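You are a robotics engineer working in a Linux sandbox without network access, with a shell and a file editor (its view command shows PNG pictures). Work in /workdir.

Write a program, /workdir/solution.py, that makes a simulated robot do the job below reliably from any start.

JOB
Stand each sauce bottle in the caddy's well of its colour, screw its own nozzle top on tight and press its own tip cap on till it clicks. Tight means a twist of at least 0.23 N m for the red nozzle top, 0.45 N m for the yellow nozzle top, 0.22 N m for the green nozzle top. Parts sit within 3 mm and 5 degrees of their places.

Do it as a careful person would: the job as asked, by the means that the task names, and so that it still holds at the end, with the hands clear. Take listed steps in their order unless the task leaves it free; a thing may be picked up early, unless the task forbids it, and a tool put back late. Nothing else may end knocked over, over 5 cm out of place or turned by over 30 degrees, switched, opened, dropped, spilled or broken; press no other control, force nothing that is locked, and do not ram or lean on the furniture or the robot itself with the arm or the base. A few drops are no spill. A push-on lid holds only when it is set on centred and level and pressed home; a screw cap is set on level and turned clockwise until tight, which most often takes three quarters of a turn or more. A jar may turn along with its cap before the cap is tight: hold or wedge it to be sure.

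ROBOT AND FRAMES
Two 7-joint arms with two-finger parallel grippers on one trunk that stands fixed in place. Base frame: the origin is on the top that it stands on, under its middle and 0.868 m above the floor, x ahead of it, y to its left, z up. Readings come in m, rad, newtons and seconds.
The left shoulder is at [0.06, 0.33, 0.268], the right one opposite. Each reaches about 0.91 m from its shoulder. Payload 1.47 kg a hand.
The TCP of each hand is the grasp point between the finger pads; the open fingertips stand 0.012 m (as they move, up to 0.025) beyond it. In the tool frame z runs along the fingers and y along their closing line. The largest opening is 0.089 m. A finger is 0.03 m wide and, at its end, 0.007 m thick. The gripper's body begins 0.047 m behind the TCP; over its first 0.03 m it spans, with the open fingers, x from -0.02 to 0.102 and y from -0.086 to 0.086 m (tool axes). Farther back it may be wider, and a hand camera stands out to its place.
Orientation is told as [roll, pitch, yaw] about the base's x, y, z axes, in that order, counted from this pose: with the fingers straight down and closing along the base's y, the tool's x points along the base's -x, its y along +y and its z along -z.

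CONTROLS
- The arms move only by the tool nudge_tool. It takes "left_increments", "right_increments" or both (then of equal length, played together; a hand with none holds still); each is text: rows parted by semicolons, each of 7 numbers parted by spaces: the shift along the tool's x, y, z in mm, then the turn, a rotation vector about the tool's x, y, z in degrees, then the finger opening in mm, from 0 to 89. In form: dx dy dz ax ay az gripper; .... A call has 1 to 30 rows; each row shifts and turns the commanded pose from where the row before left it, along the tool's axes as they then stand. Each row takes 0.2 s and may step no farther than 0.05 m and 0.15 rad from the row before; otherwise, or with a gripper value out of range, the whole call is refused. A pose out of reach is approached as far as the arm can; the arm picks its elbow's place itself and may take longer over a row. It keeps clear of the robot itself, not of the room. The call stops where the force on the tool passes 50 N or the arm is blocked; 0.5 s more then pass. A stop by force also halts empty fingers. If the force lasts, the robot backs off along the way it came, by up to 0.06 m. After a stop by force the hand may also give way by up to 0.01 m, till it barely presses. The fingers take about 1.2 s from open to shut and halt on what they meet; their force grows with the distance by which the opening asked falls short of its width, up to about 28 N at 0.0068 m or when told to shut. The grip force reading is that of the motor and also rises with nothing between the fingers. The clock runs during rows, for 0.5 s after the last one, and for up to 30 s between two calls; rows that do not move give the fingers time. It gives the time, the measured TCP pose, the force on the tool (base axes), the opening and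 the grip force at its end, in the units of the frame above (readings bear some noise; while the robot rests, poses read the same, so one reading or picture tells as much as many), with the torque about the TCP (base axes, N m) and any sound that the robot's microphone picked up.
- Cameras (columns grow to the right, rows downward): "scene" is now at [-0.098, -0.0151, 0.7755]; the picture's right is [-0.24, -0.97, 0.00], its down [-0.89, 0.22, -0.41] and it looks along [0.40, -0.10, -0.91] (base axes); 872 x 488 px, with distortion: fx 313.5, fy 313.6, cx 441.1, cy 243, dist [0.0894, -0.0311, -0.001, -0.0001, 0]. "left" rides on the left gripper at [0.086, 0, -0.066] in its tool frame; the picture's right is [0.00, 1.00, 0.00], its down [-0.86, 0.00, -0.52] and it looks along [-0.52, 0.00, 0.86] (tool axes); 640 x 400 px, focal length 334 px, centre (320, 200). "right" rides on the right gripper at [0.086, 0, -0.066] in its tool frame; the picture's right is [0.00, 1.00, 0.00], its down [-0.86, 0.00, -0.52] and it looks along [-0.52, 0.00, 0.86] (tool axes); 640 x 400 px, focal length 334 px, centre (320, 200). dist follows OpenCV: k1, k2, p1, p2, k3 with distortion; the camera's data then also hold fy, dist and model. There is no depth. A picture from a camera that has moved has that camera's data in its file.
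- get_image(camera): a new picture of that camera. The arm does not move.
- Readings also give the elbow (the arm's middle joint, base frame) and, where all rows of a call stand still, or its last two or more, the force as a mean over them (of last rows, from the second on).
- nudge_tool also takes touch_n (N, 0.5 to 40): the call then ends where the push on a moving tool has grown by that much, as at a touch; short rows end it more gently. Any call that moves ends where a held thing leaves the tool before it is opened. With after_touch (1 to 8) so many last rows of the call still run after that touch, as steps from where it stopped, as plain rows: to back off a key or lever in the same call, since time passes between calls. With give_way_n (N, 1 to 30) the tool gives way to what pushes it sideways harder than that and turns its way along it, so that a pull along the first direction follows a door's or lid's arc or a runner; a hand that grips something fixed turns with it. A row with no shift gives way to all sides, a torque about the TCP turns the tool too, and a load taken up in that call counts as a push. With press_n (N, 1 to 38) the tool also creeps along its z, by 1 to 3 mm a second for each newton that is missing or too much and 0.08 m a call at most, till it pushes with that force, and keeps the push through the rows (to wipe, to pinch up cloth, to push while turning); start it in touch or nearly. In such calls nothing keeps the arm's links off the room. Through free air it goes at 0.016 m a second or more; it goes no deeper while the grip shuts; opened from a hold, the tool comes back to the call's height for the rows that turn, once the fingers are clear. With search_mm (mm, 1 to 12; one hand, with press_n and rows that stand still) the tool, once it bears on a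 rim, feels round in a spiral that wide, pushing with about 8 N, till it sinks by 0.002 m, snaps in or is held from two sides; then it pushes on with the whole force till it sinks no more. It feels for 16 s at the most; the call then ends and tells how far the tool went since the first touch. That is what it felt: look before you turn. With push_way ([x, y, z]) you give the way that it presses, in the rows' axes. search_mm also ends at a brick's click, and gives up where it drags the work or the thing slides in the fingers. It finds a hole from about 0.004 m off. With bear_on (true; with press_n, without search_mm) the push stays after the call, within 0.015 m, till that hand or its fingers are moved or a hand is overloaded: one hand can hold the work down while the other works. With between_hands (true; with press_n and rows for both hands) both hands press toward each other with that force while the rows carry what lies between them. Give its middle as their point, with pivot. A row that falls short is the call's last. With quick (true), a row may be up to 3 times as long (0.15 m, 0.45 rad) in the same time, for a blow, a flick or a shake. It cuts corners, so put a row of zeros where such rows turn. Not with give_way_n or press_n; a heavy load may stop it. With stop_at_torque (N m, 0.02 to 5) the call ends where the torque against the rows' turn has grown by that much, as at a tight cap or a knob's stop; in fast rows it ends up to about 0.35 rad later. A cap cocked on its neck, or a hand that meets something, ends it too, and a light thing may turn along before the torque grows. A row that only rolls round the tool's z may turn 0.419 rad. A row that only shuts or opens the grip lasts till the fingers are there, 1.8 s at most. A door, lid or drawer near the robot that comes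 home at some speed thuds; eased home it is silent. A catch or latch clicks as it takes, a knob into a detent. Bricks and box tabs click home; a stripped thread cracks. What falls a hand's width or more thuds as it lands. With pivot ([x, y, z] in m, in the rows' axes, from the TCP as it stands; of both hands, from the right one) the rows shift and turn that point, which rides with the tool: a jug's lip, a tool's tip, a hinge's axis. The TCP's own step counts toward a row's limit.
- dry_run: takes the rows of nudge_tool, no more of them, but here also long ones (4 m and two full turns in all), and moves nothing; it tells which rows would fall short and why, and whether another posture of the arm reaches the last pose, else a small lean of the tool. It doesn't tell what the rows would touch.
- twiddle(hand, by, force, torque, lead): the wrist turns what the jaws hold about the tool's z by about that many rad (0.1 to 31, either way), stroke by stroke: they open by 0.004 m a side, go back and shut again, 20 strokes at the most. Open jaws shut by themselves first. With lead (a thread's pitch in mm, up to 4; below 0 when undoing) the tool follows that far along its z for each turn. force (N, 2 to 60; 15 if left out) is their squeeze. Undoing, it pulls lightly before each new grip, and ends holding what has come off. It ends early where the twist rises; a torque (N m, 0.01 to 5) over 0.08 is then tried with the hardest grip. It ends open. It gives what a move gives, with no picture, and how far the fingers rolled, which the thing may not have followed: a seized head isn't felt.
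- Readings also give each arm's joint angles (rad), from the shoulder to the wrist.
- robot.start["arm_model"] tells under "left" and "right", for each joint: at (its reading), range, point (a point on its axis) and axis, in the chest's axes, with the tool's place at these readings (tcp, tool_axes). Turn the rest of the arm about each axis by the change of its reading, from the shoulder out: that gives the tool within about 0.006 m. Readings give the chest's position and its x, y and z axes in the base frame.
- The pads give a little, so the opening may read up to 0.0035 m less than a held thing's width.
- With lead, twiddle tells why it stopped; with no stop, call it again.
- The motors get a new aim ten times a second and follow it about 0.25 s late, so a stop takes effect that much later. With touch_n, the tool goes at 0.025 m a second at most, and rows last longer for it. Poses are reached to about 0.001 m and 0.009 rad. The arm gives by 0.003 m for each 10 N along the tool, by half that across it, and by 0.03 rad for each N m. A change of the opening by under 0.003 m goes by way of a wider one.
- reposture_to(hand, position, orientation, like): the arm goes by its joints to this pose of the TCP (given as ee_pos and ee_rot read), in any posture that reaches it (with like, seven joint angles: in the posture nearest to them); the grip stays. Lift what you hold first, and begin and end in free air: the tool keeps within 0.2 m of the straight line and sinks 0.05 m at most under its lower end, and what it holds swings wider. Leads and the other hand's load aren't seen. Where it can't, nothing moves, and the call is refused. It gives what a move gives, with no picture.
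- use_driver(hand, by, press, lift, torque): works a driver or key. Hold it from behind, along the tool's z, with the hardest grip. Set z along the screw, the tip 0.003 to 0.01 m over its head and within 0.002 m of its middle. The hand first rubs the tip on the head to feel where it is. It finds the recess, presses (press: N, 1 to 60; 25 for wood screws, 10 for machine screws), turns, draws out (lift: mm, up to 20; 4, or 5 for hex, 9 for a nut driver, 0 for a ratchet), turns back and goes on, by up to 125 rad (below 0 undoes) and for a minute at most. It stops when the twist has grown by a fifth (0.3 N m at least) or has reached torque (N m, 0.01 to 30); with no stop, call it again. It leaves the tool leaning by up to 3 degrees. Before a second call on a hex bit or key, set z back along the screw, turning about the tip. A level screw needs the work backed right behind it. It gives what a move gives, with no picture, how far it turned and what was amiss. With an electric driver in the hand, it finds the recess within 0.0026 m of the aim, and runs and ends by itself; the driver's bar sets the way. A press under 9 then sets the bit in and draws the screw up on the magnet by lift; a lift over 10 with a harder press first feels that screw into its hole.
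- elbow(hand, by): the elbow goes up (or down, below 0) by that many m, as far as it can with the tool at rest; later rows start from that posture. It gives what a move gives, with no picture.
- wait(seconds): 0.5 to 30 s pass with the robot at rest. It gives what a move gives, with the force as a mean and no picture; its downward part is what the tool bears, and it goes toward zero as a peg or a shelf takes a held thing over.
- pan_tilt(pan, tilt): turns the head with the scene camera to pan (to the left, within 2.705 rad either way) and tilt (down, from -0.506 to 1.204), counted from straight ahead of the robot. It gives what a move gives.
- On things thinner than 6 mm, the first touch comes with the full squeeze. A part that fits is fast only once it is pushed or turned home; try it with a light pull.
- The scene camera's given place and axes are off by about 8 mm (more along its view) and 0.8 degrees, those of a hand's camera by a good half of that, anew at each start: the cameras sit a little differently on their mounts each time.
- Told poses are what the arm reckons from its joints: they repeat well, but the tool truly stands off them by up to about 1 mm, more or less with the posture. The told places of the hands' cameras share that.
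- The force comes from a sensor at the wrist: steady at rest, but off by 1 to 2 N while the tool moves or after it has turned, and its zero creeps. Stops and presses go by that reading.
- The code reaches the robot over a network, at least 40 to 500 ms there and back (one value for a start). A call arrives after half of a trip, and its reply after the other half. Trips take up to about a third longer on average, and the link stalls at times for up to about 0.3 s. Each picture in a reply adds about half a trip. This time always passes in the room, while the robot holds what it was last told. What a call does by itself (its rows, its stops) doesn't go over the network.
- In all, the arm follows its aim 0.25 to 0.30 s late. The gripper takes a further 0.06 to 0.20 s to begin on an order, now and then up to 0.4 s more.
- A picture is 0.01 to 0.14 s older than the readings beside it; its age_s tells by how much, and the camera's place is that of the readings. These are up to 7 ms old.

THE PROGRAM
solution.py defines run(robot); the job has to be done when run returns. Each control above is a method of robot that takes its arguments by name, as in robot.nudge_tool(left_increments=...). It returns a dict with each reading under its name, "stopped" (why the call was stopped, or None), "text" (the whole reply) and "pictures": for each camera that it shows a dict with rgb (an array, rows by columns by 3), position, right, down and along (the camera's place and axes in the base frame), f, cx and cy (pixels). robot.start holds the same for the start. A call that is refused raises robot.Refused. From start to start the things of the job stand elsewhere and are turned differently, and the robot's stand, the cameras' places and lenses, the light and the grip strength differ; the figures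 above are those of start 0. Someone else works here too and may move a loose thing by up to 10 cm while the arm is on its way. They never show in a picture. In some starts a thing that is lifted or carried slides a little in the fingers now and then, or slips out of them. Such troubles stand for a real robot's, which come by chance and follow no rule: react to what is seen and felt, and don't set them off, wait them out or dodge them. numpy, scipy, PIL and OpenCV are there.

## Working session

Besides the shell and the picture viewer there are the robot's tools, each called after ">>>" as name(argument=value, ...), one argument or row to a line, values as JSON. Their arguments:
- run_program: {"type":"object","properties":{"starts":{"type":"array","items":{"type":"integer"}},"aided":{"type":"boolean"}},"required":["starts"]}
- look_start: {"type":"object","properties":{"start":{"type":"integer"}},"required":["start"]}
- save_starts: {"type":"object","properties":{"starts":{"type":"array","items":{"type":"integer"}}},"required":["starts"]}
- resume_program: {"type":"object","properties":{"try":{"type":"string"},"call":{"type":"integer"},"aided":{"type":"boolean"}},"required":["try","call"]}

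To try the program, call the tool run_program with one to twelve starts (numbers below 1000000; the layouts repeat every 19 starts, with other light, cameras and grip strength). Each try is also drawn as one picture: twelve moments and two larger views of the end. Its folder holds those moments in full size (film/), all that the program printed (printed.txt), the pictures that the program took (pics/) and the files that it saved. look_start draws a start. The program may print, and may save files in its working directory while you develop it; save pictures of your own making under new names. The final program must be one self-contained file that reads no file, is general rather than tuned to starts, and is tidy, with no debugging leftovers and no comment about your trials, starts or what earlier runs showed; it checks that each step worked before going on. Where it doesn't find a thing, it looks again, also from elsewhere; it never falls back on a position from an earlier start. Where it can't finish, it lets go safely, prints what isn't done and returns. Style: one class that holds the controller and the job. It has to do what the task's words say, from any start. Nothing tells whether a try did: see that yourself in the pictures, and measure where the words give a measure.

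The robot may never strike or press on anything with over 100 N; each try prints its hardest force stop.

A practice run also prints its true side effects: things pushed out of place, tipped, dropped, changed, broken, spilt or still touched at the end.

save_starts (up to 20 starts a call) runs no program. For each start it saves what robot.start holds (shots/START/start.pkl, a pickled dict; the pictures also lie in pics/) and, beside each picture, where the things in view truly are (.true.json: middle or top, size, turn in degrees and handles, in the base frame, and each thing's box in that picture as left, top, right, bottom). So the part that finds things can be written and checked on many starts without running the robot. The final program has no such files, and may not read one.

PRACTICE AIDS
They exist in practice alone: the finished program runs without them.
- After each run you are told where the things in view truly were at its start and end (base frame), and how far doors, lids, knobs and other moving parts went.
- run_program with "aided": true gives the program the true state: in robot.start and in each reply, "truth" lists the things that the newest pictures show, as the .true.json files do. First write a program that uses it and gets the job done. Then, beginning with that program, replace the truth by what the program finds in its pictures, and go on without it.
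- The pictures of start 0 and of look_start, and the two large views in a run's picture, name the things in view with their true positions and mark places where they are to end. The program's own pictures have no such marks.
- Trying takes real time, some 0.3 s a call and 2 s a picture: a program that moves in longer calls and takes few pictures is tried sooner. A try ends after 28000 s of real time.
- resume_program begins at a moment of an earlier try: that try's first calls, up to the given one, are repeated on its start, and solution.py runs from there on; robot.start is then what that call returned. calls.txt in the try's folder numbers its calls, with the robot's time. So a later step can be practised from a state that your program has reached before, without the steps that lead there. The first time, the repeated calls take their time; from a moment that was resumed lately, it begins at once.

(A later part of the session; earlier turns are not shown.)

>>> run_program(
  starts=[21,39,41,42,45,46,48,50,53,56,44,38],
  aided=true,
)

```text
start 21: the program ran to its end; ended at 1577 s after 997 calls; force stops 0; side effects: green sauce tip on the floor; picture: runs/027_start21/film.png
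truly, at the start (base frame, m): red sauce bottle middle [0.229, -0.536, 0.073], turned 1.0 degrees; yellow sauce bottle middle [0.304, -0.12, 0.073], turned 103.0 degrees; green sauce bottle middle [0.224, 0.094, 0.073], turned -13.0 degrees; red nozzle top middle [0.226, -0.084, 0.025], turned -29.0 degrees; red tip cap middle [0.274, -0.627, 0.011], turned 2.0 degrees; yellow nozzle top middle [0.178, -0.405, 0.025], turned 32.0 degrees; yellow tip cap middle [0.18, -0.267, 0.011], turned 34.0 degrees; green nozzle top middle [0.232, -0.736, 0.025], turned -9.0 degrees; green tip cap middle [0.049, -0.573, 0.011], turned 171.0 degrees; fork middle [0.59, -0.121, 0.025], turned 68.0 degrees; fork middle [0.641, -0.102, 0.022], turned 144.0 degrees; fork middle [0.498, -0.234, 0.022], turned 20.0 degrees; large wooden board middle [0.604, -0.263, 0.006], turned -90.0 degrees; fork middle [0.658, -0.225, 0.022], turned -34.0 degrees; slotted spoon middle [0.53, -0.347, 0.022], turned -105.0 degrees; spoon middle [0.678, -0.272, 0.018], turned -15.0 degrees
truly, at the end (base frame, m): red sauce bottle middle [0.286, -0.242, 0.08], turned 96.0 degrees; yellow sauce bottle middle [0.286, -0.329, 0.08], turned 115.0 degrees; green sauce bottle middle [0.286, -0.417, 0.08], turned 17.0 degrees; red nozzle top middle [0.286, -0.242, 0.162], turned -26.0 degrees; red tip cap middle [0.286, -0.242, 0.182], turned 64.0 degrees; yellow nozzle top middle [0.286, -0.329, 0.162], turned 36.0 degrees; yellow tip cap middle [0.286, -0.329, 0.182], turned 35.0 degrees; green nozzle top middle [0.286, -0.417, 0.162], turned -48.0 degrees; green tip cap middle [-0.177, -0.379, -0.857], turned 160.0 degrees
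DROP green tip cap
Trouble: the green tip cap slipped out.
Trouble: the green tip cap was not found.
The green nozzle top took a twist of 0.37 N m.
Trouble: the green tip cap was not found.
The yellow nozzle top took a twist of 0.71 N m.
DROP red nozzle top
Trouble: the red nozzle top slipped out.
Trouble: the red nozzle top has turned in the fingers.
The red nozzle top took a twist of 0.40 N m.
Trouble: neither hand can get at the green tip cap.
Trouble: neither hand can get at the green tip cap.
Trouble: neither hand can get at the green tip cap.
Trouble: neither hand can get at the green tip cap.
Trouble: neither hand can get at the green tip cap.
Trouble: neither hand can get at the green tip cap.
Not done: green tip cap.

start 39: the program ran to its end; ended at 1375 s after 1101 calls; force stops 0; side effects: none; picture: runs/027_start39/film.png
truly, at the start (base frame, m): red sauce bottle middle [0.288, -0.526, 0.073], turned -177.0 degrees; yellow sauce bottle middle [0.149, -0.213, 0.073], turned -26.0 degrees; green sauce bottle middle [0.132, -0.1, 0.073], turned -77.0 degrees; red nozzle top middle [0.343, 0.09, 0.025], turned -171.0 degrees; red tip cap middle [0.222, -0.603, 0.011], turned -177.0 degrees; yellow nozzle top middle [0.076, -0.495, 0.025], turned -19.0 degrees; yellow tip cap middle [0.34, -0.135, 0.011], turned 16.0 degrees; green nozzle top middle [0.166, -0.39, 0.025], turned -112.0 degrees; green tip cap middle [0.282, -0.635, 0.011], turned -56.0 degrees; fork middle [0.59, -0.121, 0.025], turned 68.0 degrees; fork middle [0.641, -0.102, 0.022], turned 144.0 degrees; fork middle [0.498, -0.234, 0.022], turned 20.0 degrees; large wooden board middle [0.605, -0.263, 0.006], turned -90.0 degrees; fork middle [0.658, -0.225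, 0.022], turned -34.0 degrees; slotted spoon middle [0.53, -0.347, 0.022], turned -105.0 degrees; bottle caddy middle [0.285, -0.33, 0.026], turned -90.0 degrees
truly, at the end (base frame, m): red sauce bottle middle [0.284, -0.243, 0.08], turned 179.0 degrees; yellow sauce bottle middle [0.286, -0.329, 0.08], turned -23.0 degrees; green sauce bottle middle [0.285, -0.417, 0.08], turned -113.0 degrees; red nozzle top middle [0.284, -0.243, 0.162], turned 146.0 degrees; red tip cap middle [0.284, -0.243, 0.182], turned -132.0 degrees; yellow nozzle top middle [0.286, -0.329, 0.162], turned -2.0 degrees; yellow tip cap middle [0.286, -0.329, 0.182], turned 2.0 degrees; green nozzle top middle [0.285, -0.417, 0.162], turned -65.0 degrees; green tip cap middle [0.285, -0.417, 0.182], turned -22.0 degrees
The green nozzle top took a twist of 0.39 N m.
DROP green tip cap
Trouble: the green tip cap slipped out.
The yellow nozzle top took a twist of 0.68 N m.
DROP red nozzle top
Trouble: the red nozzle top slipped out.
The red nozzle top took a twist of 0.39 N m.
All done.

start 41: the program ran to its end; ended at 1118 s after 661 calls; force stops 1, the hardest at 50 N; side effects: none; picture: runs/027_start41/film.png
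truly, at the start (base frame, m): red sauce bottle middle [0.171, -0.195, 0.073], turned -44.0 degrees; yellow sauce bottle middle [0.184, -0.095, 0.073], turned -169.0 degrees; green sauce bottle middle [0.179, 0.121, 0.073], turned 158.0 degrees; red nozzle top middle [0.226, 0.036, 0.025], turned -90.0 degrees; red tip cap middle [0.175, -0.444, 0.011], turned -179.0 degrees; yellow nozzle top middle [0.218, -0.384, 0.025], turned -8.0 degrees; yellow tip cap middle [0.099, -0.086, 0.011], turned 97.0 degrees; green nozzle top middle [0.258, -0.457, 0.025], turned 104.0 degrees; green tip cap middle [0.353, -0.349, 0.011], turned -90.0 degrees; fork middle [0.498, -0.084, 0.022], turned 20.0 degrees; bottle caddy middle [0.285, -0.18, 0.026], turned -90.0 degrees; slotted spoon middle [0.53, -0.197, 0.022], turned -105.0 degrees; fork middle [0.59, 0.029, 0.025], turned 68.0 degrees; large wooden board middle [0.604, -0.113, 0.006], turned -90.0 degrees; fork middle [0.641, 0.048, 0.022], turned 144.0 degrees; fork middle [0.658, -0.075, 0.022], turned -34.0 degrees
truly, at the end (base frame, m): red sauce bottle middle [0.284, -0.093, 0.08], turned -26.0 degrees; yellow sauce bottle middle [0.281, -0.181, 0.08], turned 159.0 degrees; green sauce bottle middle [0.277, -0.269, 0.08], turned 98.0 degrees; red nozzle top middle [0.284, -0.093, 0.162], turned -25.0 degrees; red tip cap middle [0.284, -0.093, 0.182], turned -148.0 degrees; yellow nozzle top middle [0.281, -0.181, 0.162], turned -38.0 degrees; yellow tip cap middle [0.281, -0.181, 0.182], turned -122.0 degrees; green nozzle top middle [0.277, -0.269, 0.162], turned -148.0 degrees; green tip cap middle [0.277, -0.269, 0.182], turned -69.0 degrees
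Trouble: the green sauce bottle did not go into its well.
Trouble: the arm fell short of its aim.
Trouble: stopped in row 7 (right hand): the force on the tool passed its limit at 50 N (the readings are from after the stop); the commanded pose is now the measured one.
The green nozzle top took a twist of 0.36 N m.
Trouble: the yellow sauce bottle slipped out.
The yellow nozzle top took a twist of 0.70 N m.
The red nozzle top took a twist of 0.39 N m.
All done.

start 42: the program ran to its end; ended at 762 s after 433 calls; force stops 0; side effects: yellow sauce bottle is still touched; picture: runs/027_start42/film.png
truly, at the start (base frame, m): red sauce bottle middle [0.327, -0.394, 0.073], turned 161.0 degrees; yellow sauce bottle middle [0.139, -0.103, 0.073], turned -176.0 degrees; green sauce bottle middle [0.386, 0.227, 0.073], turned -118.0 degrees; red nozzle top middle [0.255, 0.077, 0.025], turned 37.0 degrees; red tip cap middle [0.307, -0.526, 0.011], turned -158.0 degrees; yellow nozzle top middle [0.192, -0.458, 0.025], turned -67.0 degrees; yellow tip cap middle [0.171, -0.04, 0.011], turned 0.0 degrees; green nozzle top middle [0.185, -0.336, 0.025], turned 40.0 degrees; green tip cap middle [0.218, -0.567, 0.011], turned -111.0 degrees; fork middle [0.498, -0.084, 0.022], turned 20.0 degrees; fork middle [0.59, 0.029, 0.025], turned 68.0 degrees; fork middle [0.641, 0.048, 0.022], turned 144.0 degrees; large wooden board middle [0.605, -0.113, 0.006], turned -90.0 degrees; slotted spoon middle [0.53, -0.197, 0.022], turned -105.0 degrees; fork middle [0.658, -0.075, 0.022], turned -34.0 degrees; bottle caddy middle [0.285, -0.18, 0.026], turned -90.0 degrees
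truly, at the end (base frame, m): red sauce bottle middle [0.285, -0.093, 0.08], turned 12.0 degrees; yellow sauce bottle middle [0.113, -0.246, 0.026], turned 51.0 degrees; green sauce bottle middle [0.286, -0.27, 0.08], turned 134.0 degrees; red nozzle top middle [0.285, -0.093, 0.162], turned 11.0 degrees; red tip cap middle [0.285, -0.093, 0.182], turned -98.0 degrees; yellow nozzle top middle [0.12, -0.596, 0.025], turned -112.0 degrees; yellow tip cap middle [0.171, -0.04, 0.011], turned 0.0 degrees; green nozzle top middle [0.286, -0.27, 0.162], turned 95.0 degrees; green tip cap middle [0.286, -0.27, 0.182], turned -37.0 degrees
DROP green nozzle top
Trouble: the green nozzle top slipped out.
The green nozzle top took a twist of 0.37 N m.
DROP yellow sauce bottle
Trouble: the yellow sauce bottle slipped out.
Trouble: neither hand can get at the yellow sauce bottle.
Trouble: neither hand can get at the yellow sauce bottle.
Trouble: neither hand can get at the yellow sauce bottle.
Trouble: neither hand can get at the yellow sauce bottle.
Trouble: neither hand can get at the yellow sauce bottle.
DROP red sauce bottle
Trouble: the red sauce bottle slipped out.
The red nozzle top took a twist of 0.42 N m.
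Trouble: neither hand can get at the yellow sauce bottle.
Trouble: neither hand can get at the yellow sauce bottle.
Trouble: neither hand can get at the yellow sauce bottle.
Trouble: neither hand can get at the yellow sauce bottle.
Trouble: neither hand can get at the yellow sauce bottle.
Trouble: neither hand can get at the yellow sauce bottle.
Not done: yellow sauce bottle, yellow nozzle top, yellow tip cap.

start 45: the program ran to its end; ended at 871 s after 503 calls; force stops 0; side effects: none; picture: runs/027_start45/film.png
truly, at the start (base frame, m): red sauce bottle middle [0.333, -0.523, 0.073], turned -81.0 degrees; yellow sauce bottle middle [0.081, -0.077, 0.073], turned 15.0 degrees; green sauce bottle middle [0.19, -0.09, 0.073], turned -179.0 degrees; red nozzle top middle [0.286, -0.116, 0.025], turned -48.0 degrees; red tip cap middle [0.177, -0.418, 0.011], turned -24.0 degrees; yellow nozzle top middle [0.132, -0.747, 0.025], turned -53.0 degrees; yellow tip cap middle [0.216, 0.032, 0.011], turned -136.0 degrees; green nozzle top middle [0.183, -0.591, 0.025], turned 167.0 degrees; green tip cap middle [0.264, -0.592, 0.011], turned -174.0 degrees; fork middle [0.498, -0.234, 0.022], turned 20.0 degrees; fork middle [0.59, -0.121, 0.025], turned 68.0 degrees; fork middle [0.641, -0.102, 0.022], turned 144.0 degrees; bottle caddy middle [0.285, -0.33, 0.026], turned -90.0 degrees
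truly, at the end (base frame, m): red sauce bottle middle [0.287, -0.241, 0.08], turned -106.0 degrees; yellow sauce bottle middle [0.286, -0.329, 0.08], turned -57.0 degrees; green sauce bottle middle [0.286, -0.417, 0.08], turned 115.0 degrees; red nozzle top middle [0.287, -0.241, 0.162], turned -3.0 degrees; red tip cap middle [0.287, -0.241, 0.182], turned -54.0 degrees; yellow nozzle top middle [0.286, -0.329, 0.162], turned 80.0 degrees; yellow tip cap middle [0.286, -0.329, 0.182], turned -103.0 degrees; green nozzle top middle [0.286, -0.417, 0.162], turned -164.0 degrees; green tip cap middle [0.286, -0.417, 0.182], turned -159.0 degrees
The green nozzle top took a twist of 0.40 N m.
The yellow nozzle top took a twist of 0.76 N m.
DROP yellow tip cap
Trouble: the yellow tip cap slipped out.
DROP red nozzle top
Trouble: the red nozzle top slipped out.
The red nozzle top took a twist of 0.38 N m.
All done.

start 46: the program ran to its end; ended at 1184 s after 680 calls; force stops 0; side effects: none; picture: runs/027_start46/film.png
truly, at the start (base frame, m): red sauce bottle middle [0.307, -0.461, 0.073], turned -93.0 degrees; yellow sauce bottle middle [0.288, -0.049, 0.073], turned 116.0 degrees; green sauce bottle middle [0.187, -0.216, 0.073], turned -26.0 degrees; red nozzle top middle [0.087, 0.064, 0.025], turned 10.0 degrees; red tip cap middle [0.249, -0.546, 0.011], turned 124.0 degrees; yellow nozzle top middle [0.337, -0.6, 0.025], turned -18.0 degrees; yellow tip cap middle [0.192, -0.126, 0.011], turned -151.0 degrees; green nozzle top middle [0.182, -0.329, 0.025], turned 21.0 degrees; green tip cap middle [0.191, -0.44, 0.011], turned -35.0 degrees; fork middle [0.59, -0.071, 0.025], turned 68.0 degrees; fork middle [0.498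, -0.184, 0.022], turned 20.0 degrees; fork middle [0.641, -0.052, 0.022], turned 144.0 degrees; large wooden board middle [0.605, -0.213, 0.006], turned -90.0 degrees; fork middle [0.658, -0.175, 0.022], turned -34.0 degrees; slotted spoon middle [0.53, -0.297, 0.022], turned -105.0 degrees; bottle caddy middle [0.285, -0.28, 0.026], turned -90.0 degrees
truly, at the end (base frame, m): red sauce bottle middle [0.286, -0.19, 0.08], turned 5.0 degrees; yellow sauce bottle middle [0.285, -0.278, 0.08], turned 126.0 degrees; green sauce bottle middle [0.286, -0.366, 0.08], turned -5.0 degrees; red nozzle top middle [0.286, -0.19, 0.162], turned 38.0 degrees; red tip cap middle [0.286, -0.19, 0.182], turned 160.0 degrees; yellow nozzle top middle [0.285, -0.278, 0.162], turned -30.0 degrees; yellow tip cap middle [0.285, -0.278, 0.182], turned 179.0 degrees; green nozzle top middle [0.286, -0.366, 0.162], turned 77.0 degrees; green tip cap middle [0.286, -0.366, 0.182], turned -33.0 degrees
Trouble: the green tip cap slipped out.
The green nozzle top took a twist of 0.39 N m.
The yellow nozzle top took a twist of 0.70 N m.
The red nozzle top took a twist of 0.39 N m.
DROP red tip cap
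Trouble: the red tip cap slipped out.
All done.

start 48: the program ran to its end; ended at 626 s after 362 calls; force stops 0; side effects: none; picture: runs/027_start48/film.png
truly, at the start (base frame, m): red sauce bottle middle [0.178, -0.214, 0.073], turned -51.0 degrees; yellow sauce bottle middle [0.134, -0.032, 0.073], turned -131.0 degrees; green sauce bottle middle [0.232, -0.025, 0.073], turned 20.0 degrees; red nozzle top middle [0.316, -0.03, 0.025], turned 36.0 degrees; red tip cap middle [0.295, -0.541, 0.011], turned -97.0 degrees; yellow nozzle top middle [0.147, -0.623, 0.025], turned 160.0 degrees; yellow tip cap middle [0.163, 0.065, 0.011], turned -145.0 degrees; green nozzle top middle [0.391, -0.527, 0.025], turned -61.0 degrees; green tip cap middle [0.211, -0.336, 0.011], turned -75.0 degrees; fork middle [0.498, -0.134, 0.022], turned 20.0 degrees; fork middle [0.59, -0.021, 0.025], turned 68.0 degrees; fork middle [0.641, -0.002, 0.022], turned 144.0 degrees; large wooden board middle [0.604, -0.163, 0.006], turned -90.0 degrees; slotted spoon middle [0.53, -0.247, 0.022], turned -105.0 degrees; fork middle [0.658, -0.125, 0.022], turned -34.0 degrees; bottle caddy middle [0.285, -0.23, 0.026], turned -90.0 degrees
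truly, at the end (base frame, m): red sauce bottle middle [0.285, -0.141, 0.08], turned -36.0 degrees; yellow sauce bottle middle [0.285, -0.229, 0.08], turned 95.0 degrees; green sauce bottle middle [0.286, -0.318, 0.08], turned -19.0 degrees; red nozzle top middle [0.272, -0.081, 0.015], turned -122.0 degrees; red tip cap middle [0.295, -0.541, 0.011], turned -97.0 degrees; yellow nozzle top middle [0.285, -0.229, 0.162], turned -116.0 degrees; yellow tip cap middle [0.285, -0.229, 0.182], turned -176.0 degrees; green nozzle top middle [0.286, -0.318, 0.162], turned -77.0 degrees; green tip cap middle [0.286, -0.318, 0.182], turned -166.0 degrees
The green nozzle top took a twist of 0.36 N m.
The yellow nozzle top took a twist of 0.72 N m.
DROP red nozzle top
Trouble: the red nozzle top slipped out.
Trouble: neither hand can get at the red nozzle top.
Trouble: neither hand can get at the red nozzle top.
Trouble: neither hand can get at the red nozzle top.
Trouble: neither hand can get at the red nozzle top.
Trouble: neither hand can get at the red nozzle top.
Trouble: neither hand can get at the red nozzle top.
Trouble: neither hand can get at the red nozzle top.
Trouble: neither hand can get at the red nozzle top.
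Trouble: neither hand can get at the red nozzle top.
Trouble: neither hand can get at the red nozzle top.
Trouble: neither hand can get at the red nozzle top.
Not done: red nozzle top, red tip cap.

start 50: the program ran to its end; ended at 954 s after 512 calls; force stops 0; side effects: none; picture: runs/027_start50/film.png
truly, at the start (base frame, m): red sauce bottle middle [0.327, -0.437, 0.073], turned -108.0 degrees; yellow sauce bottle middle [0.328, -0.015, 0.073], turned 87.0 degrees; green sauce bottle middle [0.149, -0.265, 0.073], turned -78.0 degrees; red nozzle top middle [0.146, 0.069, 0.025], turned 61.0 degrees; red tip cap middle [0.345, -0.515, 0.011], turned -174.0 degrees; yellow nozzle top middle [0.168, -0.339, 0.025], turned -94.0 degrees; yellow tip cap middle [0.296, 0.087, 0.011], turned 17.0 degrees; green nozzle top middle [0.208, -0.457, 0.025], turned -28.0 degrees; slotted spoon middle [0.53, -0.247, 0.022], turned -105.0 degrees; fork middle [0.498, -0.134, 0.022], turned 20.0 degrees; fork middle [0.59, -0.021, 0.025], turned 68.0 degrees; fork middle [0.641, -0.002, 0.022], turned 144.0 degrees; large wooden board middle [0.605, -0.163, 0.006], turned -90.0 degrees; spoon middle [0.678, -0.172, 0.018], turned -15.0 degrees; fork middle [0.658, -0.125, 0.022], turned -34.0 degrees; bottle caddy middle [0.285, -0.23, 0.026], turned -90.0 degrees
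truly, at the end (base frame, m): red sauce bottle middle [0.285, -0.14, 0.08], turned -19.0 degrees; yellow sauce bottle middle [0.284, -0.231, 0.08], turned 8.0 degrees; green sauce bottle middle [0.286, -0.318, 0.08], turned -59.0 degrees; red nozzle top middle [0.285, -0.14, 0.162], turned 108.0 degrees; red tip cap middle [0.285, -0.14, 0.182], turned -114.0 degrees; yellow nozzle top middle [0.284, -0.231, 0.162], turned -136.0 degrees; yellow tip cap middle [0.284, -0.231, 0.182], turned -9.0 degrees; green nozzle top middle [0.286, -0.318, 0.162], turned 27.0 degrees; green tip cap middle [0.286, -0.318, 0.182], turned 45.0 degrees
The green nozzle top took a twist of 0.38 N m.
The yellow nozzle top took a twist of 0.72 N m.
The red nozzle top took a twist of 0.43 N m.
All done.

start 53: the program ran to its end; ended at 952 s after 517 calls; force stops 0; side effects: none; picture: runs/027_start53/film.png
truly, at the start (base frame, m): red sauce bottle middle [0.054, -0.198, 0.073], turned -103.0 degrees; yellow sauce bottle middle [0.248, 0.09, 0.073], turned 12.0 degrees; green sauce bottle middle [0.163, 0.098, 0.073], turned -176.0 degrees; red nozzle top middle [0.109, -0.123, 0.025], turned -176.0 degrees; red tip cap middle [0.116, -0.237, 0.011], turned 52.0 degrees; yellow nozzle top middle [0.216, -0.549, 0.025], turned -147.0 degrees; yellow tip cap middle [0.168, -0.073, 0.011], turned -168.0 degrees; green nozzle top middle [0.273, -0.644, 0.025], turned 162.0 degrees; green tip cap middle [0.218, -0.631, 0.011], turned 77.0 degrees; fork middle [0.448, -0.084, 0.022], turned 20.0 degrees; fork middle [0.54, 0.029, 0.025], turned 68.0 degrees; large wooden board middle [0.555, -0.113, 0.006], turned -90.0 degrees; fork middle [0.591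, 0.048, 0.022], turned 144.0 degrees; fork middle [0.608, -0.075, 0.022], turned -34.0 degrees; slotted spoon middle [0.48, -0.197, 0.022], turned -105.0 degrees; spoon middle [0.628, -0.122, 0.018], turned -15.0 degrees
truly, at the end (base frame, m): red sauce bottle middle [0.234, -0.092, 0.08], turned -57.0 degrees; yellow sauce bottle middle [0.235, -0.18, 0.08], turned -27.0 degrees; green sauce bottle middle [0.235, -0.269, 0.08], turned 171.0 degrees; red nozzle top middle [0.234, -0.092, 0.162], turned -167.0 degrees; red tip cap middle [0.234, -0.092, 0.182], turned 97.0 degrees; yellow nozzle top middle [0.235, -0.18, 0.162], turned -101.0 degrees; yellow tip cap middle [0.235, -0.18, 0.182], turned -152.0 degrees; green nozzle top middle [0.235, -0.269, 0.162], turned -160.0 degrees; green tip cap middle [0.235, -0.269, 0.182], turned -177.0 degrees
The green nozzle top took a twist of 0.37 N m.
The yellow nozzle top took a twist of 0.72 N m.
The red nozzle top took a twist of 0.39 N m.
All done.

start 56: the program ran to its end; ended at 1549 s after 1062 calls; force stops 0; side effects: none; picture: runs/027_start56/film.png
truly, at the start (base frame, m): red sauce bottle middle [0.261, -0.545, 0.073], turned -25.0 degrees; yellow sauce bottle middle [0.321, -0.088, 0.073], turned -80.0 degrees; green sauce bottle middle [0.233, -0.116, 0.073], turned -116.0 degrees; red nozzle top middle [0.261, 0.086, 0.025], turned 9.0 degrees; red tip cap middle [0.323, -0.654, 0.011], turned -157.0 degrees; yellow nozzle top middle [0.171, -0.406, 0.025], turned 143.0 degrees; yellow tip cap middle [0.336, 0.021, 0.011], turned 62.0 degrees; green nozzle top middle [0.258, -0.668, 0.025], turned -97.0 degrees; green tip cap middle [0.358, -0.703, 0.011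], turned 14.0 degrees; fork middle [0.59, -0.121, 0.025], turned 68.0 degrees; fork middle [0.498, -0.234, 0.022], turned 20.0 degrees; fork middle [0.641, -0.102, 0.022], turned 144.0 degrees; large wooden board middle [0.604, -0.263, 0.006], turned -90.0 degrees; fork middle [0.658, -0.225, 0.022], turned -34.0 degrees; slotted spoon middle [0.53, -0.347, 0.022], turned -105.0 degrees; bottle caddy middle [0.285, -0.33, 0.026], turned -90.0 degrees
truly, at the end (base frame, m): red sauce bottle middle [0.287, -0.24, 0.08], turned 70.0 degrees; yellow sauce bottle middle [0.286, -0.331, 0.08], turned 8.0 degrees; green sauce bottle middle [0.284, -0.42, 0.08], turned -175.0 degrees; red nozzle top middle [0.287, -0.24, 0.162], turned 82.0 degrees; red tip cap middle [0.287, -0.24, 0.182], turned -86.0 degrees; yellow nozzle top middle [0.286, -0.331, 0.162], turned 152.0 degrees; yellow tip cap middle [0.286, -0.331, 0.182], turned 154.0 degrees; green nozzle top middle [0.284, -0.42, 0.162], turned -44.0 degrees; green tip cap middle [0.284, -0.42, 0.182], turned 29.0 degrees
The green nozzle top took a twist of 0.37 N m.
The yellow nozzle top took a twist of 0.69 N m.
DROP yellow tip cap
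Trouble: the yellow tip cap slipped out.
Trouble: the yellow tip cap could not be picked up.
Trouble: the yellow tip cap could not be picked up.
Trouble: the yellow tip cap could not be picked up.
Trouble: the yellow tip cap could not be picked up.
Trouble: the yellow tip cap could not be picked up.
The red nozzle top took a twist of 0.39 N m.
DROP red tip cap
Trouble: the red tip cap slipped out.
All done.

start 44: the program ran to its end; ended at 835 s after 501 calls; force stops 0; side effects: none; picture: runs/027_start44/film.png
truly, at the start (base frame, m): red sauce bottle middle [0.138, -0.245, 0.073], turned 5.0 degrees; yellow sauce bottle middle [0.208, 0.068, 0.073], turned -11.0 degrees; green sauce bottle middle [0.263, 0.15, 0.073], turned -50.0 degrees; red nozzle top middle [0.149, -0.087, 0.025], turned -161.0 degrees; red tip cap middle [0.168, -0.484, 0.011], turned -26.0 degrees; yellow nozzle top middle [0.253, -0.596, 0.025], turned 168.0 degrees; yellow tip cap middle [0.332, 0.157, 0.011], turned 113.0 degrees; green nozzle top middle [0.356, -0.597, 0.025], turned 125.0 degrees; green tip cap middle [0.304, -0.505, 0.011], turned 32.0 degrees; fork middle [0.59, -0.021, 0.025], turned 68.0 degrees; fork middle [0.498, -0.134, 0.022], turned 20.0 degrees; fork middle [0.641, -0.002, 0.022], turned 144.0 degrees; large wooden board middle [0.604, -0.163, 0.006], turned -90.0 degrees; fork middle [0.658, -0.125, 0.022], turned -34.0 degrees; slotted spoon middle [0.53, -0.247, 0.022], turned -105.0 degrees; bottle caddy middle [0.285, -0.23, 0.026], turned -90.0 degrees
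truly, at the end (base frame, m): red sauce bottle middle [0.285, -0.14, 0.08], turned 9.0 degrees; yellow sauce bottle middle [0.283, -0.23, 0.08], turned -96.0 degrees; green sauce bottle middle [0.286, -0.318, 0.08], turned -114.0 degrees; red nozzle top middle [0.285, -0.14, 0.162], turned 104.0 degrees; red tip cap middle [0.285, -0.14, 0.182], turned 50.0 degrees; yellow nozzle top middle [0.283, -0.23, 0.162], turned 153.0 degrees; yellow tip cap middle [0.283, -0.23, 0.182], turned 159.0 degrees; green nozzle top middle [0.286, -0.318, 0.162], turned 156.0 degrees; green tip cap middle [0.286, -0.318, 0.182], turned -28.0 degrees
The green nozzle top took a twist of 0.40 N m.
The yellow nozzle top took a twist of 0.73 N m.
The red nozzle top took a twist of 0.41 N m.
All done.

start 38: the program ran to its end; ended at 226 s after 123 calls; force stops 0; side effects: yellow sauce tip is still touched; picture: runs/027_start38/film.png
truly, at the start (base frame, m): red sauce bottle middle [0.213, -0.375, 0.073], turned -3.0 degrees; yellow sauce bottle middle [0.273, 0.143, 0.073], turned -67.0 degrees; green sauce bottle middle [0.169, 0.016, 0.073], turned 105.0 degrees; red nozzle top middle [0.144, 0.151, 0.025], turned 10.0 degrees; red tip cap middle [0.245, -0.539, 0.011], turned -161.0 degrees; yellow nozzle top middle [0.107, -0.455, 0.025], turned 124.0 degrees; yellow tip cap middle [0.209, 0.278, 0.011], turned 6.0 degrees; green nozzle top middle [0.3, -0.592, 0.025], turned 170.0 degrees; green tip cap middle [0.291, -0.485, 0.011], turned -85.0 degrees; fork middle [0.448, -0.084, 0.022], turned 20.0 degrees; slotted spoon middle [0.48, -0.197, 0.022], turned -105.0 degrees; fork middle [0.54, 0.029, 0.025], turned 68.0 degrees; bottle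 caddy middle [0.235, -0.18, 0.026], turned -90.0 degrees; large wooden board middle [0.554, -0.113, 0.006], turned -90.0 degrees; fork middle [0.591, 0.048, 0.022], turned 144.0 degrees; fork middle [0.608, -0.075, 0.022], turned -34.0 degrees
truly, at the end (base frame, m): red sauce bottle middle [0.213, -0.375, 0.073], turned -3.0 degrees; yellow sauce bottle middle [0.273, 0.143, 0.073], turned -67.0 degrees; green sauce bottle middle [0.169, 0.016, 0.073], turned 105.0 degrees; red nozzle top middle [0.144, 0.151, 0.025], turned 10.0 degrees; red tip cap middle [0.245, -0.539, 0.011], turned -161.0 degrees; yellow nozzle top middle [0.06, -0.596, 0.025], turned 129.0 degrees; yellow tip cap middle [0.113, 0.511, 0.193], turned -7.0 degrees; green nozzle top middle [0.3, -0.592, 0.025], turned 170.0 degrees; green tip cap middle [0.291, -0.485, 0.011], turned -85.0 degrees
 to set the yellow tip cap down.
Trouble: there is no place to set the yellow tip cap down.
Trouble: there is no place to set the yellow tip cap down.
Trouble: there is no place to set the yellow tip cap down.
Trouble: there is no place to set the yellow tip cap down.
Trouble: there is no place to set the yellow tip cap down.
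Trouble: there is no place to set the yellow tip cap down.
Trouble: there is no place to set the yellow tip cap down.
Trouble: there is no place to set the yellow tip cap down.
Trouble: there is no place to set the yellow tip cap down.
Trouble: there is no place to set the yellow tip cap down.
Trouble: there is no place to set the yellow tip cap down.
Trouble: there is no place to set the yellow tip cap down.
Trouble: there is no place to set the yellow tip cap down.
Trouble: there is no place to set the yellow tip cap down.
Trouble: there is no place to set the yellow tip cap down.
Trouble: there is no place to set the yellow tip cap down.
Trouble: there is no place to set the yellow tip cap down.
Trouble: there is no place to set the yellow tip cap down.
Trouble: there is no place to set the yellow tip cap down.
Trouble: there is no place to set the yellow tip cap down.
Trouble: there is no place to set the yellow tip cap down.
Trouble: there is no place to set the yellow tip cap down.
Trouble: there is no place to set the yellow tip cap down.
Trouble: there is no place to set the yellow tip cap down.
Trouble: there is no place to set the yellow tip cap down.
Trouble: there is no place to set the yellow tip cap down.
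Trouble: there is no place to set the yellow tip cap down.
Trouble: there is no place to set the yellow tip cap down.
Trouble: there is no place to set the yellow tip cap down.
Trouble: there is no place to set the yellow tip cap down.
Trouble: there is no place to set the yellow tip cap down.
Trouble: there is no place to set the yellow tip cap down.
Trouble: there is no place to set the yellow tip cap down.
Trouble: there is no place to set the yellow tip cap down.
Trouble: there is no place to set the yellow tip cap down.
Trouble: there is no place to set the yellow tip cap down.
Trouble: there is no place to set the yellow tip cap down.
Trouble: there is no place to set the yellow tip cap down.
Trouble: there is no place to set the yellow tip cap down.
Not done: red sauce bottle, red nozzle top, red tip cap, yellow sauce bottle, yellow nozzle top, yellow tip cap, green sauce bottle, green nozzle top, green tip cap.
```

```bash
cd /workdir; grep -n -m1 -B28 -A12 "no place to set" runs/027_start38/out.txt | cut -c1-250
```

```text
108-  96 [185.8|321] l repost dq=0.005 -> [0.3472, 0.4272, 0.3146] [0.011, 0.003, -2.974] F[-0.2, 0.1, 0.3] T[0.0, 0.0, 0.0] w0.0887 q[-0.34, -0.6, 0.0, 2.34, 0.01, 1.41, -0.17] 
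109-  97 [188.6|323] l repost dq=0.005 -> [0.2593, 0.2366, 0.2505] [0.0, 0.002, 2.388] F[-0.1, 0.0, 0.1] T[-0.01, 0.01, 0.0] w0.0887 q[0.37, -0.95, 0.05, 2.7, 0.04, 1.39, -0.36] 
110-  100 pic left
111-     seen left rt 1.00 e2.6 [0 0 0]; yb 0.78 e3.8 [0 0 0]; yc 0.81 e16.7 tilt90/88 az29 [-3  4  0]
112-== look_at  (call 100, cpu 38)
113-  101 [193.7|331] l repost dq=0.002 -> [0.2711, 0.4096, 0.251] [0.004, 0.005, 3.049] F[-0.3, -0.1, 0.5] T[0.01, -0.02, 0.01] w0.0887 q[-0.36, -0.92, -0.0, 2.69, 0.0, 1.38, -0.46] 
114-  102 [195.6|333] l repost dq=0.005 -> [0.1517, 0.5419, 0.2504] [0.002, -0.002, -2.569] F[-0.5, 0.1, 0.3] T[-0.01, -0.05, 0.02] w0.0887 q[-1.1, -0.9, -0.05, 2.67, -0.04, 1.37, -0.55] 
115-  105 pic left
116-     seen left rt 1.00 e2.6 [0 0 0]; yc 0.94 e10.4 tilt90/88 az83 [-3 -3  0]
117-== look_at  (call 105, cpu 39)
118-  106 [200.8|340] l repost dq=0.030 -> [0.0755, 0.5465, 0.2502] [0.001, 0.0, -0.974] F[-0.4, 0.0, 0.3] T[0.01, -0.06, 0.01] w0.0887 q[-1.56, -0.96, 0.04, 2.7, 0.04, 1.4, 0.63] 
119-  109 pic left
120-     seen left yb 0.78 e3.8 [0 0 0]; yc 1.00 e9.1 tilt90/88 az80 [ 4 -3  0]
121-  110 [205.7|348] l repost dq=0.032 -> [0.2431, 0.6865, 0.3484] [-0.002, 0.002, -2.04] F[-0.2, 0.0, 0.4] T[0.01, 0.0, 0.01] w0.0887 q[-1.07, -0.26, -0.02, 1.97, -0.01, 1.44, 0.01] 
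122-  111 [208.2|351] l repost dq=0.015 -> [0.1184, 0.5147, 0.2109] [0.005, -0.602, -1.749] F[0.1, 0.3, 0.1] T[-0.01, 0.04, 0.0] w0.0887 q[-1.31, -0.4, -0.02, 2.49, 0.04, 1.66, 0.07] 
123-== pick left yellow tip cap (call 112, cpu 40)
124-  113 [210.4|353] l 1r [0.0, 0.0, 0.0, 0.0, 0.0, 0.0] g36  -> [0.1186, 0.5149, 0.2109] [0.003, -0.602, -1.744] F[-0.1, 0.1, 0.1] T[0.01, -0.01, 0.02] w0.0365 q[-1.31, -0.4, -0.02, 2.48, 0.04, 1.66, 0.07] 
125-  115 pic left
126-     seen left rt 1.00 e2.6 [0 0 0]; yb 0.78 e3.8 [0 0 0]; gt 0.99 e4.1 [0 0 0]
127-  116 [215.3|361] l 7r [88.6, -0.4, 129.5, 0.2, 0.1, -0.0] g36  -> [0.1183, 0.515, 0.0541] [-0.005, -0.601, -1.74] F[-0.4, 0.3, 0.0] T[-0.03, -0.04, 0.03] w0.0365 q[-1.27, -0.05, -0.04, 2.69, 0.05, 1.1, 0.05] 
128-  118 pic left
129-     seen left yc 0.78 e11.0 tilt90/88 az79 [-1 -5  0]; gt 0.99 e4.1 [0 0 0]
130-  119 [218.9|365] l 2r [-1.8, -4.4, 1.6, -0.2, -0.1, 0.2] g36  -> [0.1137, 0.5139, 0.0542] [0.005, -0.6, -1.747] F[0.0, 0.1, 0.3] T[0.03, 0.01, 0.02] w0.0365 q[-1.28, -0.06, -0.05, 2.7, 0.04, 1.1, 0.04] 
131-  120 [220.8|366] l 5r [12.1, -0.1, 18.5, 0.2, 0.0, -0.2] g36 touch_n=4 -> [0.1132, 0.5126, 0.0314] [-0.005, -0.6, -1.74] F[0.0, 0.0, -0.1] T[-0.01, 0.0, 0.01] w0.0365 q[-1.27, 0.02, -0.05, 2.71, 0.04, 1.02, 0.04] 
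132-  121 [222.1|367] l 2r [0.2, 0.1, -0.8, 0.0, 0.0, 0.0] g36  -> [0.1137, 0.5134, 0.0326] [-0.005, -0.6, -1.74] F[0.1, -0.1, -0.2] T[0.01, 0.0, -0.01] w0.0365 q[-1.27, 0.01, -0.05, 2.71, 0.04, 1.02, 0.04] 
133-  122 [223.8|369] l 1r [0.0, 0.0, 0.0, 0.0, 0.0, 0.0] g0  -> [0.1136, 0.5134, 0.0325] [-0.005, -0.6, -1.74] F[-0.1, -0.2, -0.2] T[0.01, 0.0, 0.0] w0.0163 q[-1.27, 0.02, -0.05, 2.71, 0.04, 1.02, 0.04] 
134-  123 [226.3|374] l 8r [-104.5, -0.8, -152.7, 0.0, 0.0, 0.0] g0  -> [0.1136, 0.5131, 0.2169] [-0.005, -0.6, -1.74] F[-0.1, 0.0, 0.0] T[0.0, -0.01, 0.0] w0.0163 q[-1.3, -0.42, -0.03, 2.48, 0.03, 1.68, 0.07]  INHAND [11, 0, 22] tilt 89
135-== set_down left (call 123, cpu 41)
136:##### Trouble: there is no place to set the yellow tip cap down.
137-== stand_bottle green sauce bottle (call 123, cpu 42)
138-== set_down left (call 123, cpu 42)
139-##### Trouble: there is no place to set the yellow tip cap down.
140-== stand_bottle green sauce bottle (call 123, cpu 43)
141-== set_down left (call 123, cpu 43)
142-##### Trouble: there is no place to set the yellow tip cap down.
143-== clear_hands  (call 123, cpu 43)
144-== set_down left (call 123, cpu 43)
145-##### Trouble: there is no place to set the yellow tip cap down.
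146-== stand_bottle green sauce bottle (call 123, cpu 44)
147-== set_down left (call 123, cpu 44)
148-##### Trouble: there is no place to set the yellow tip cap down.
```

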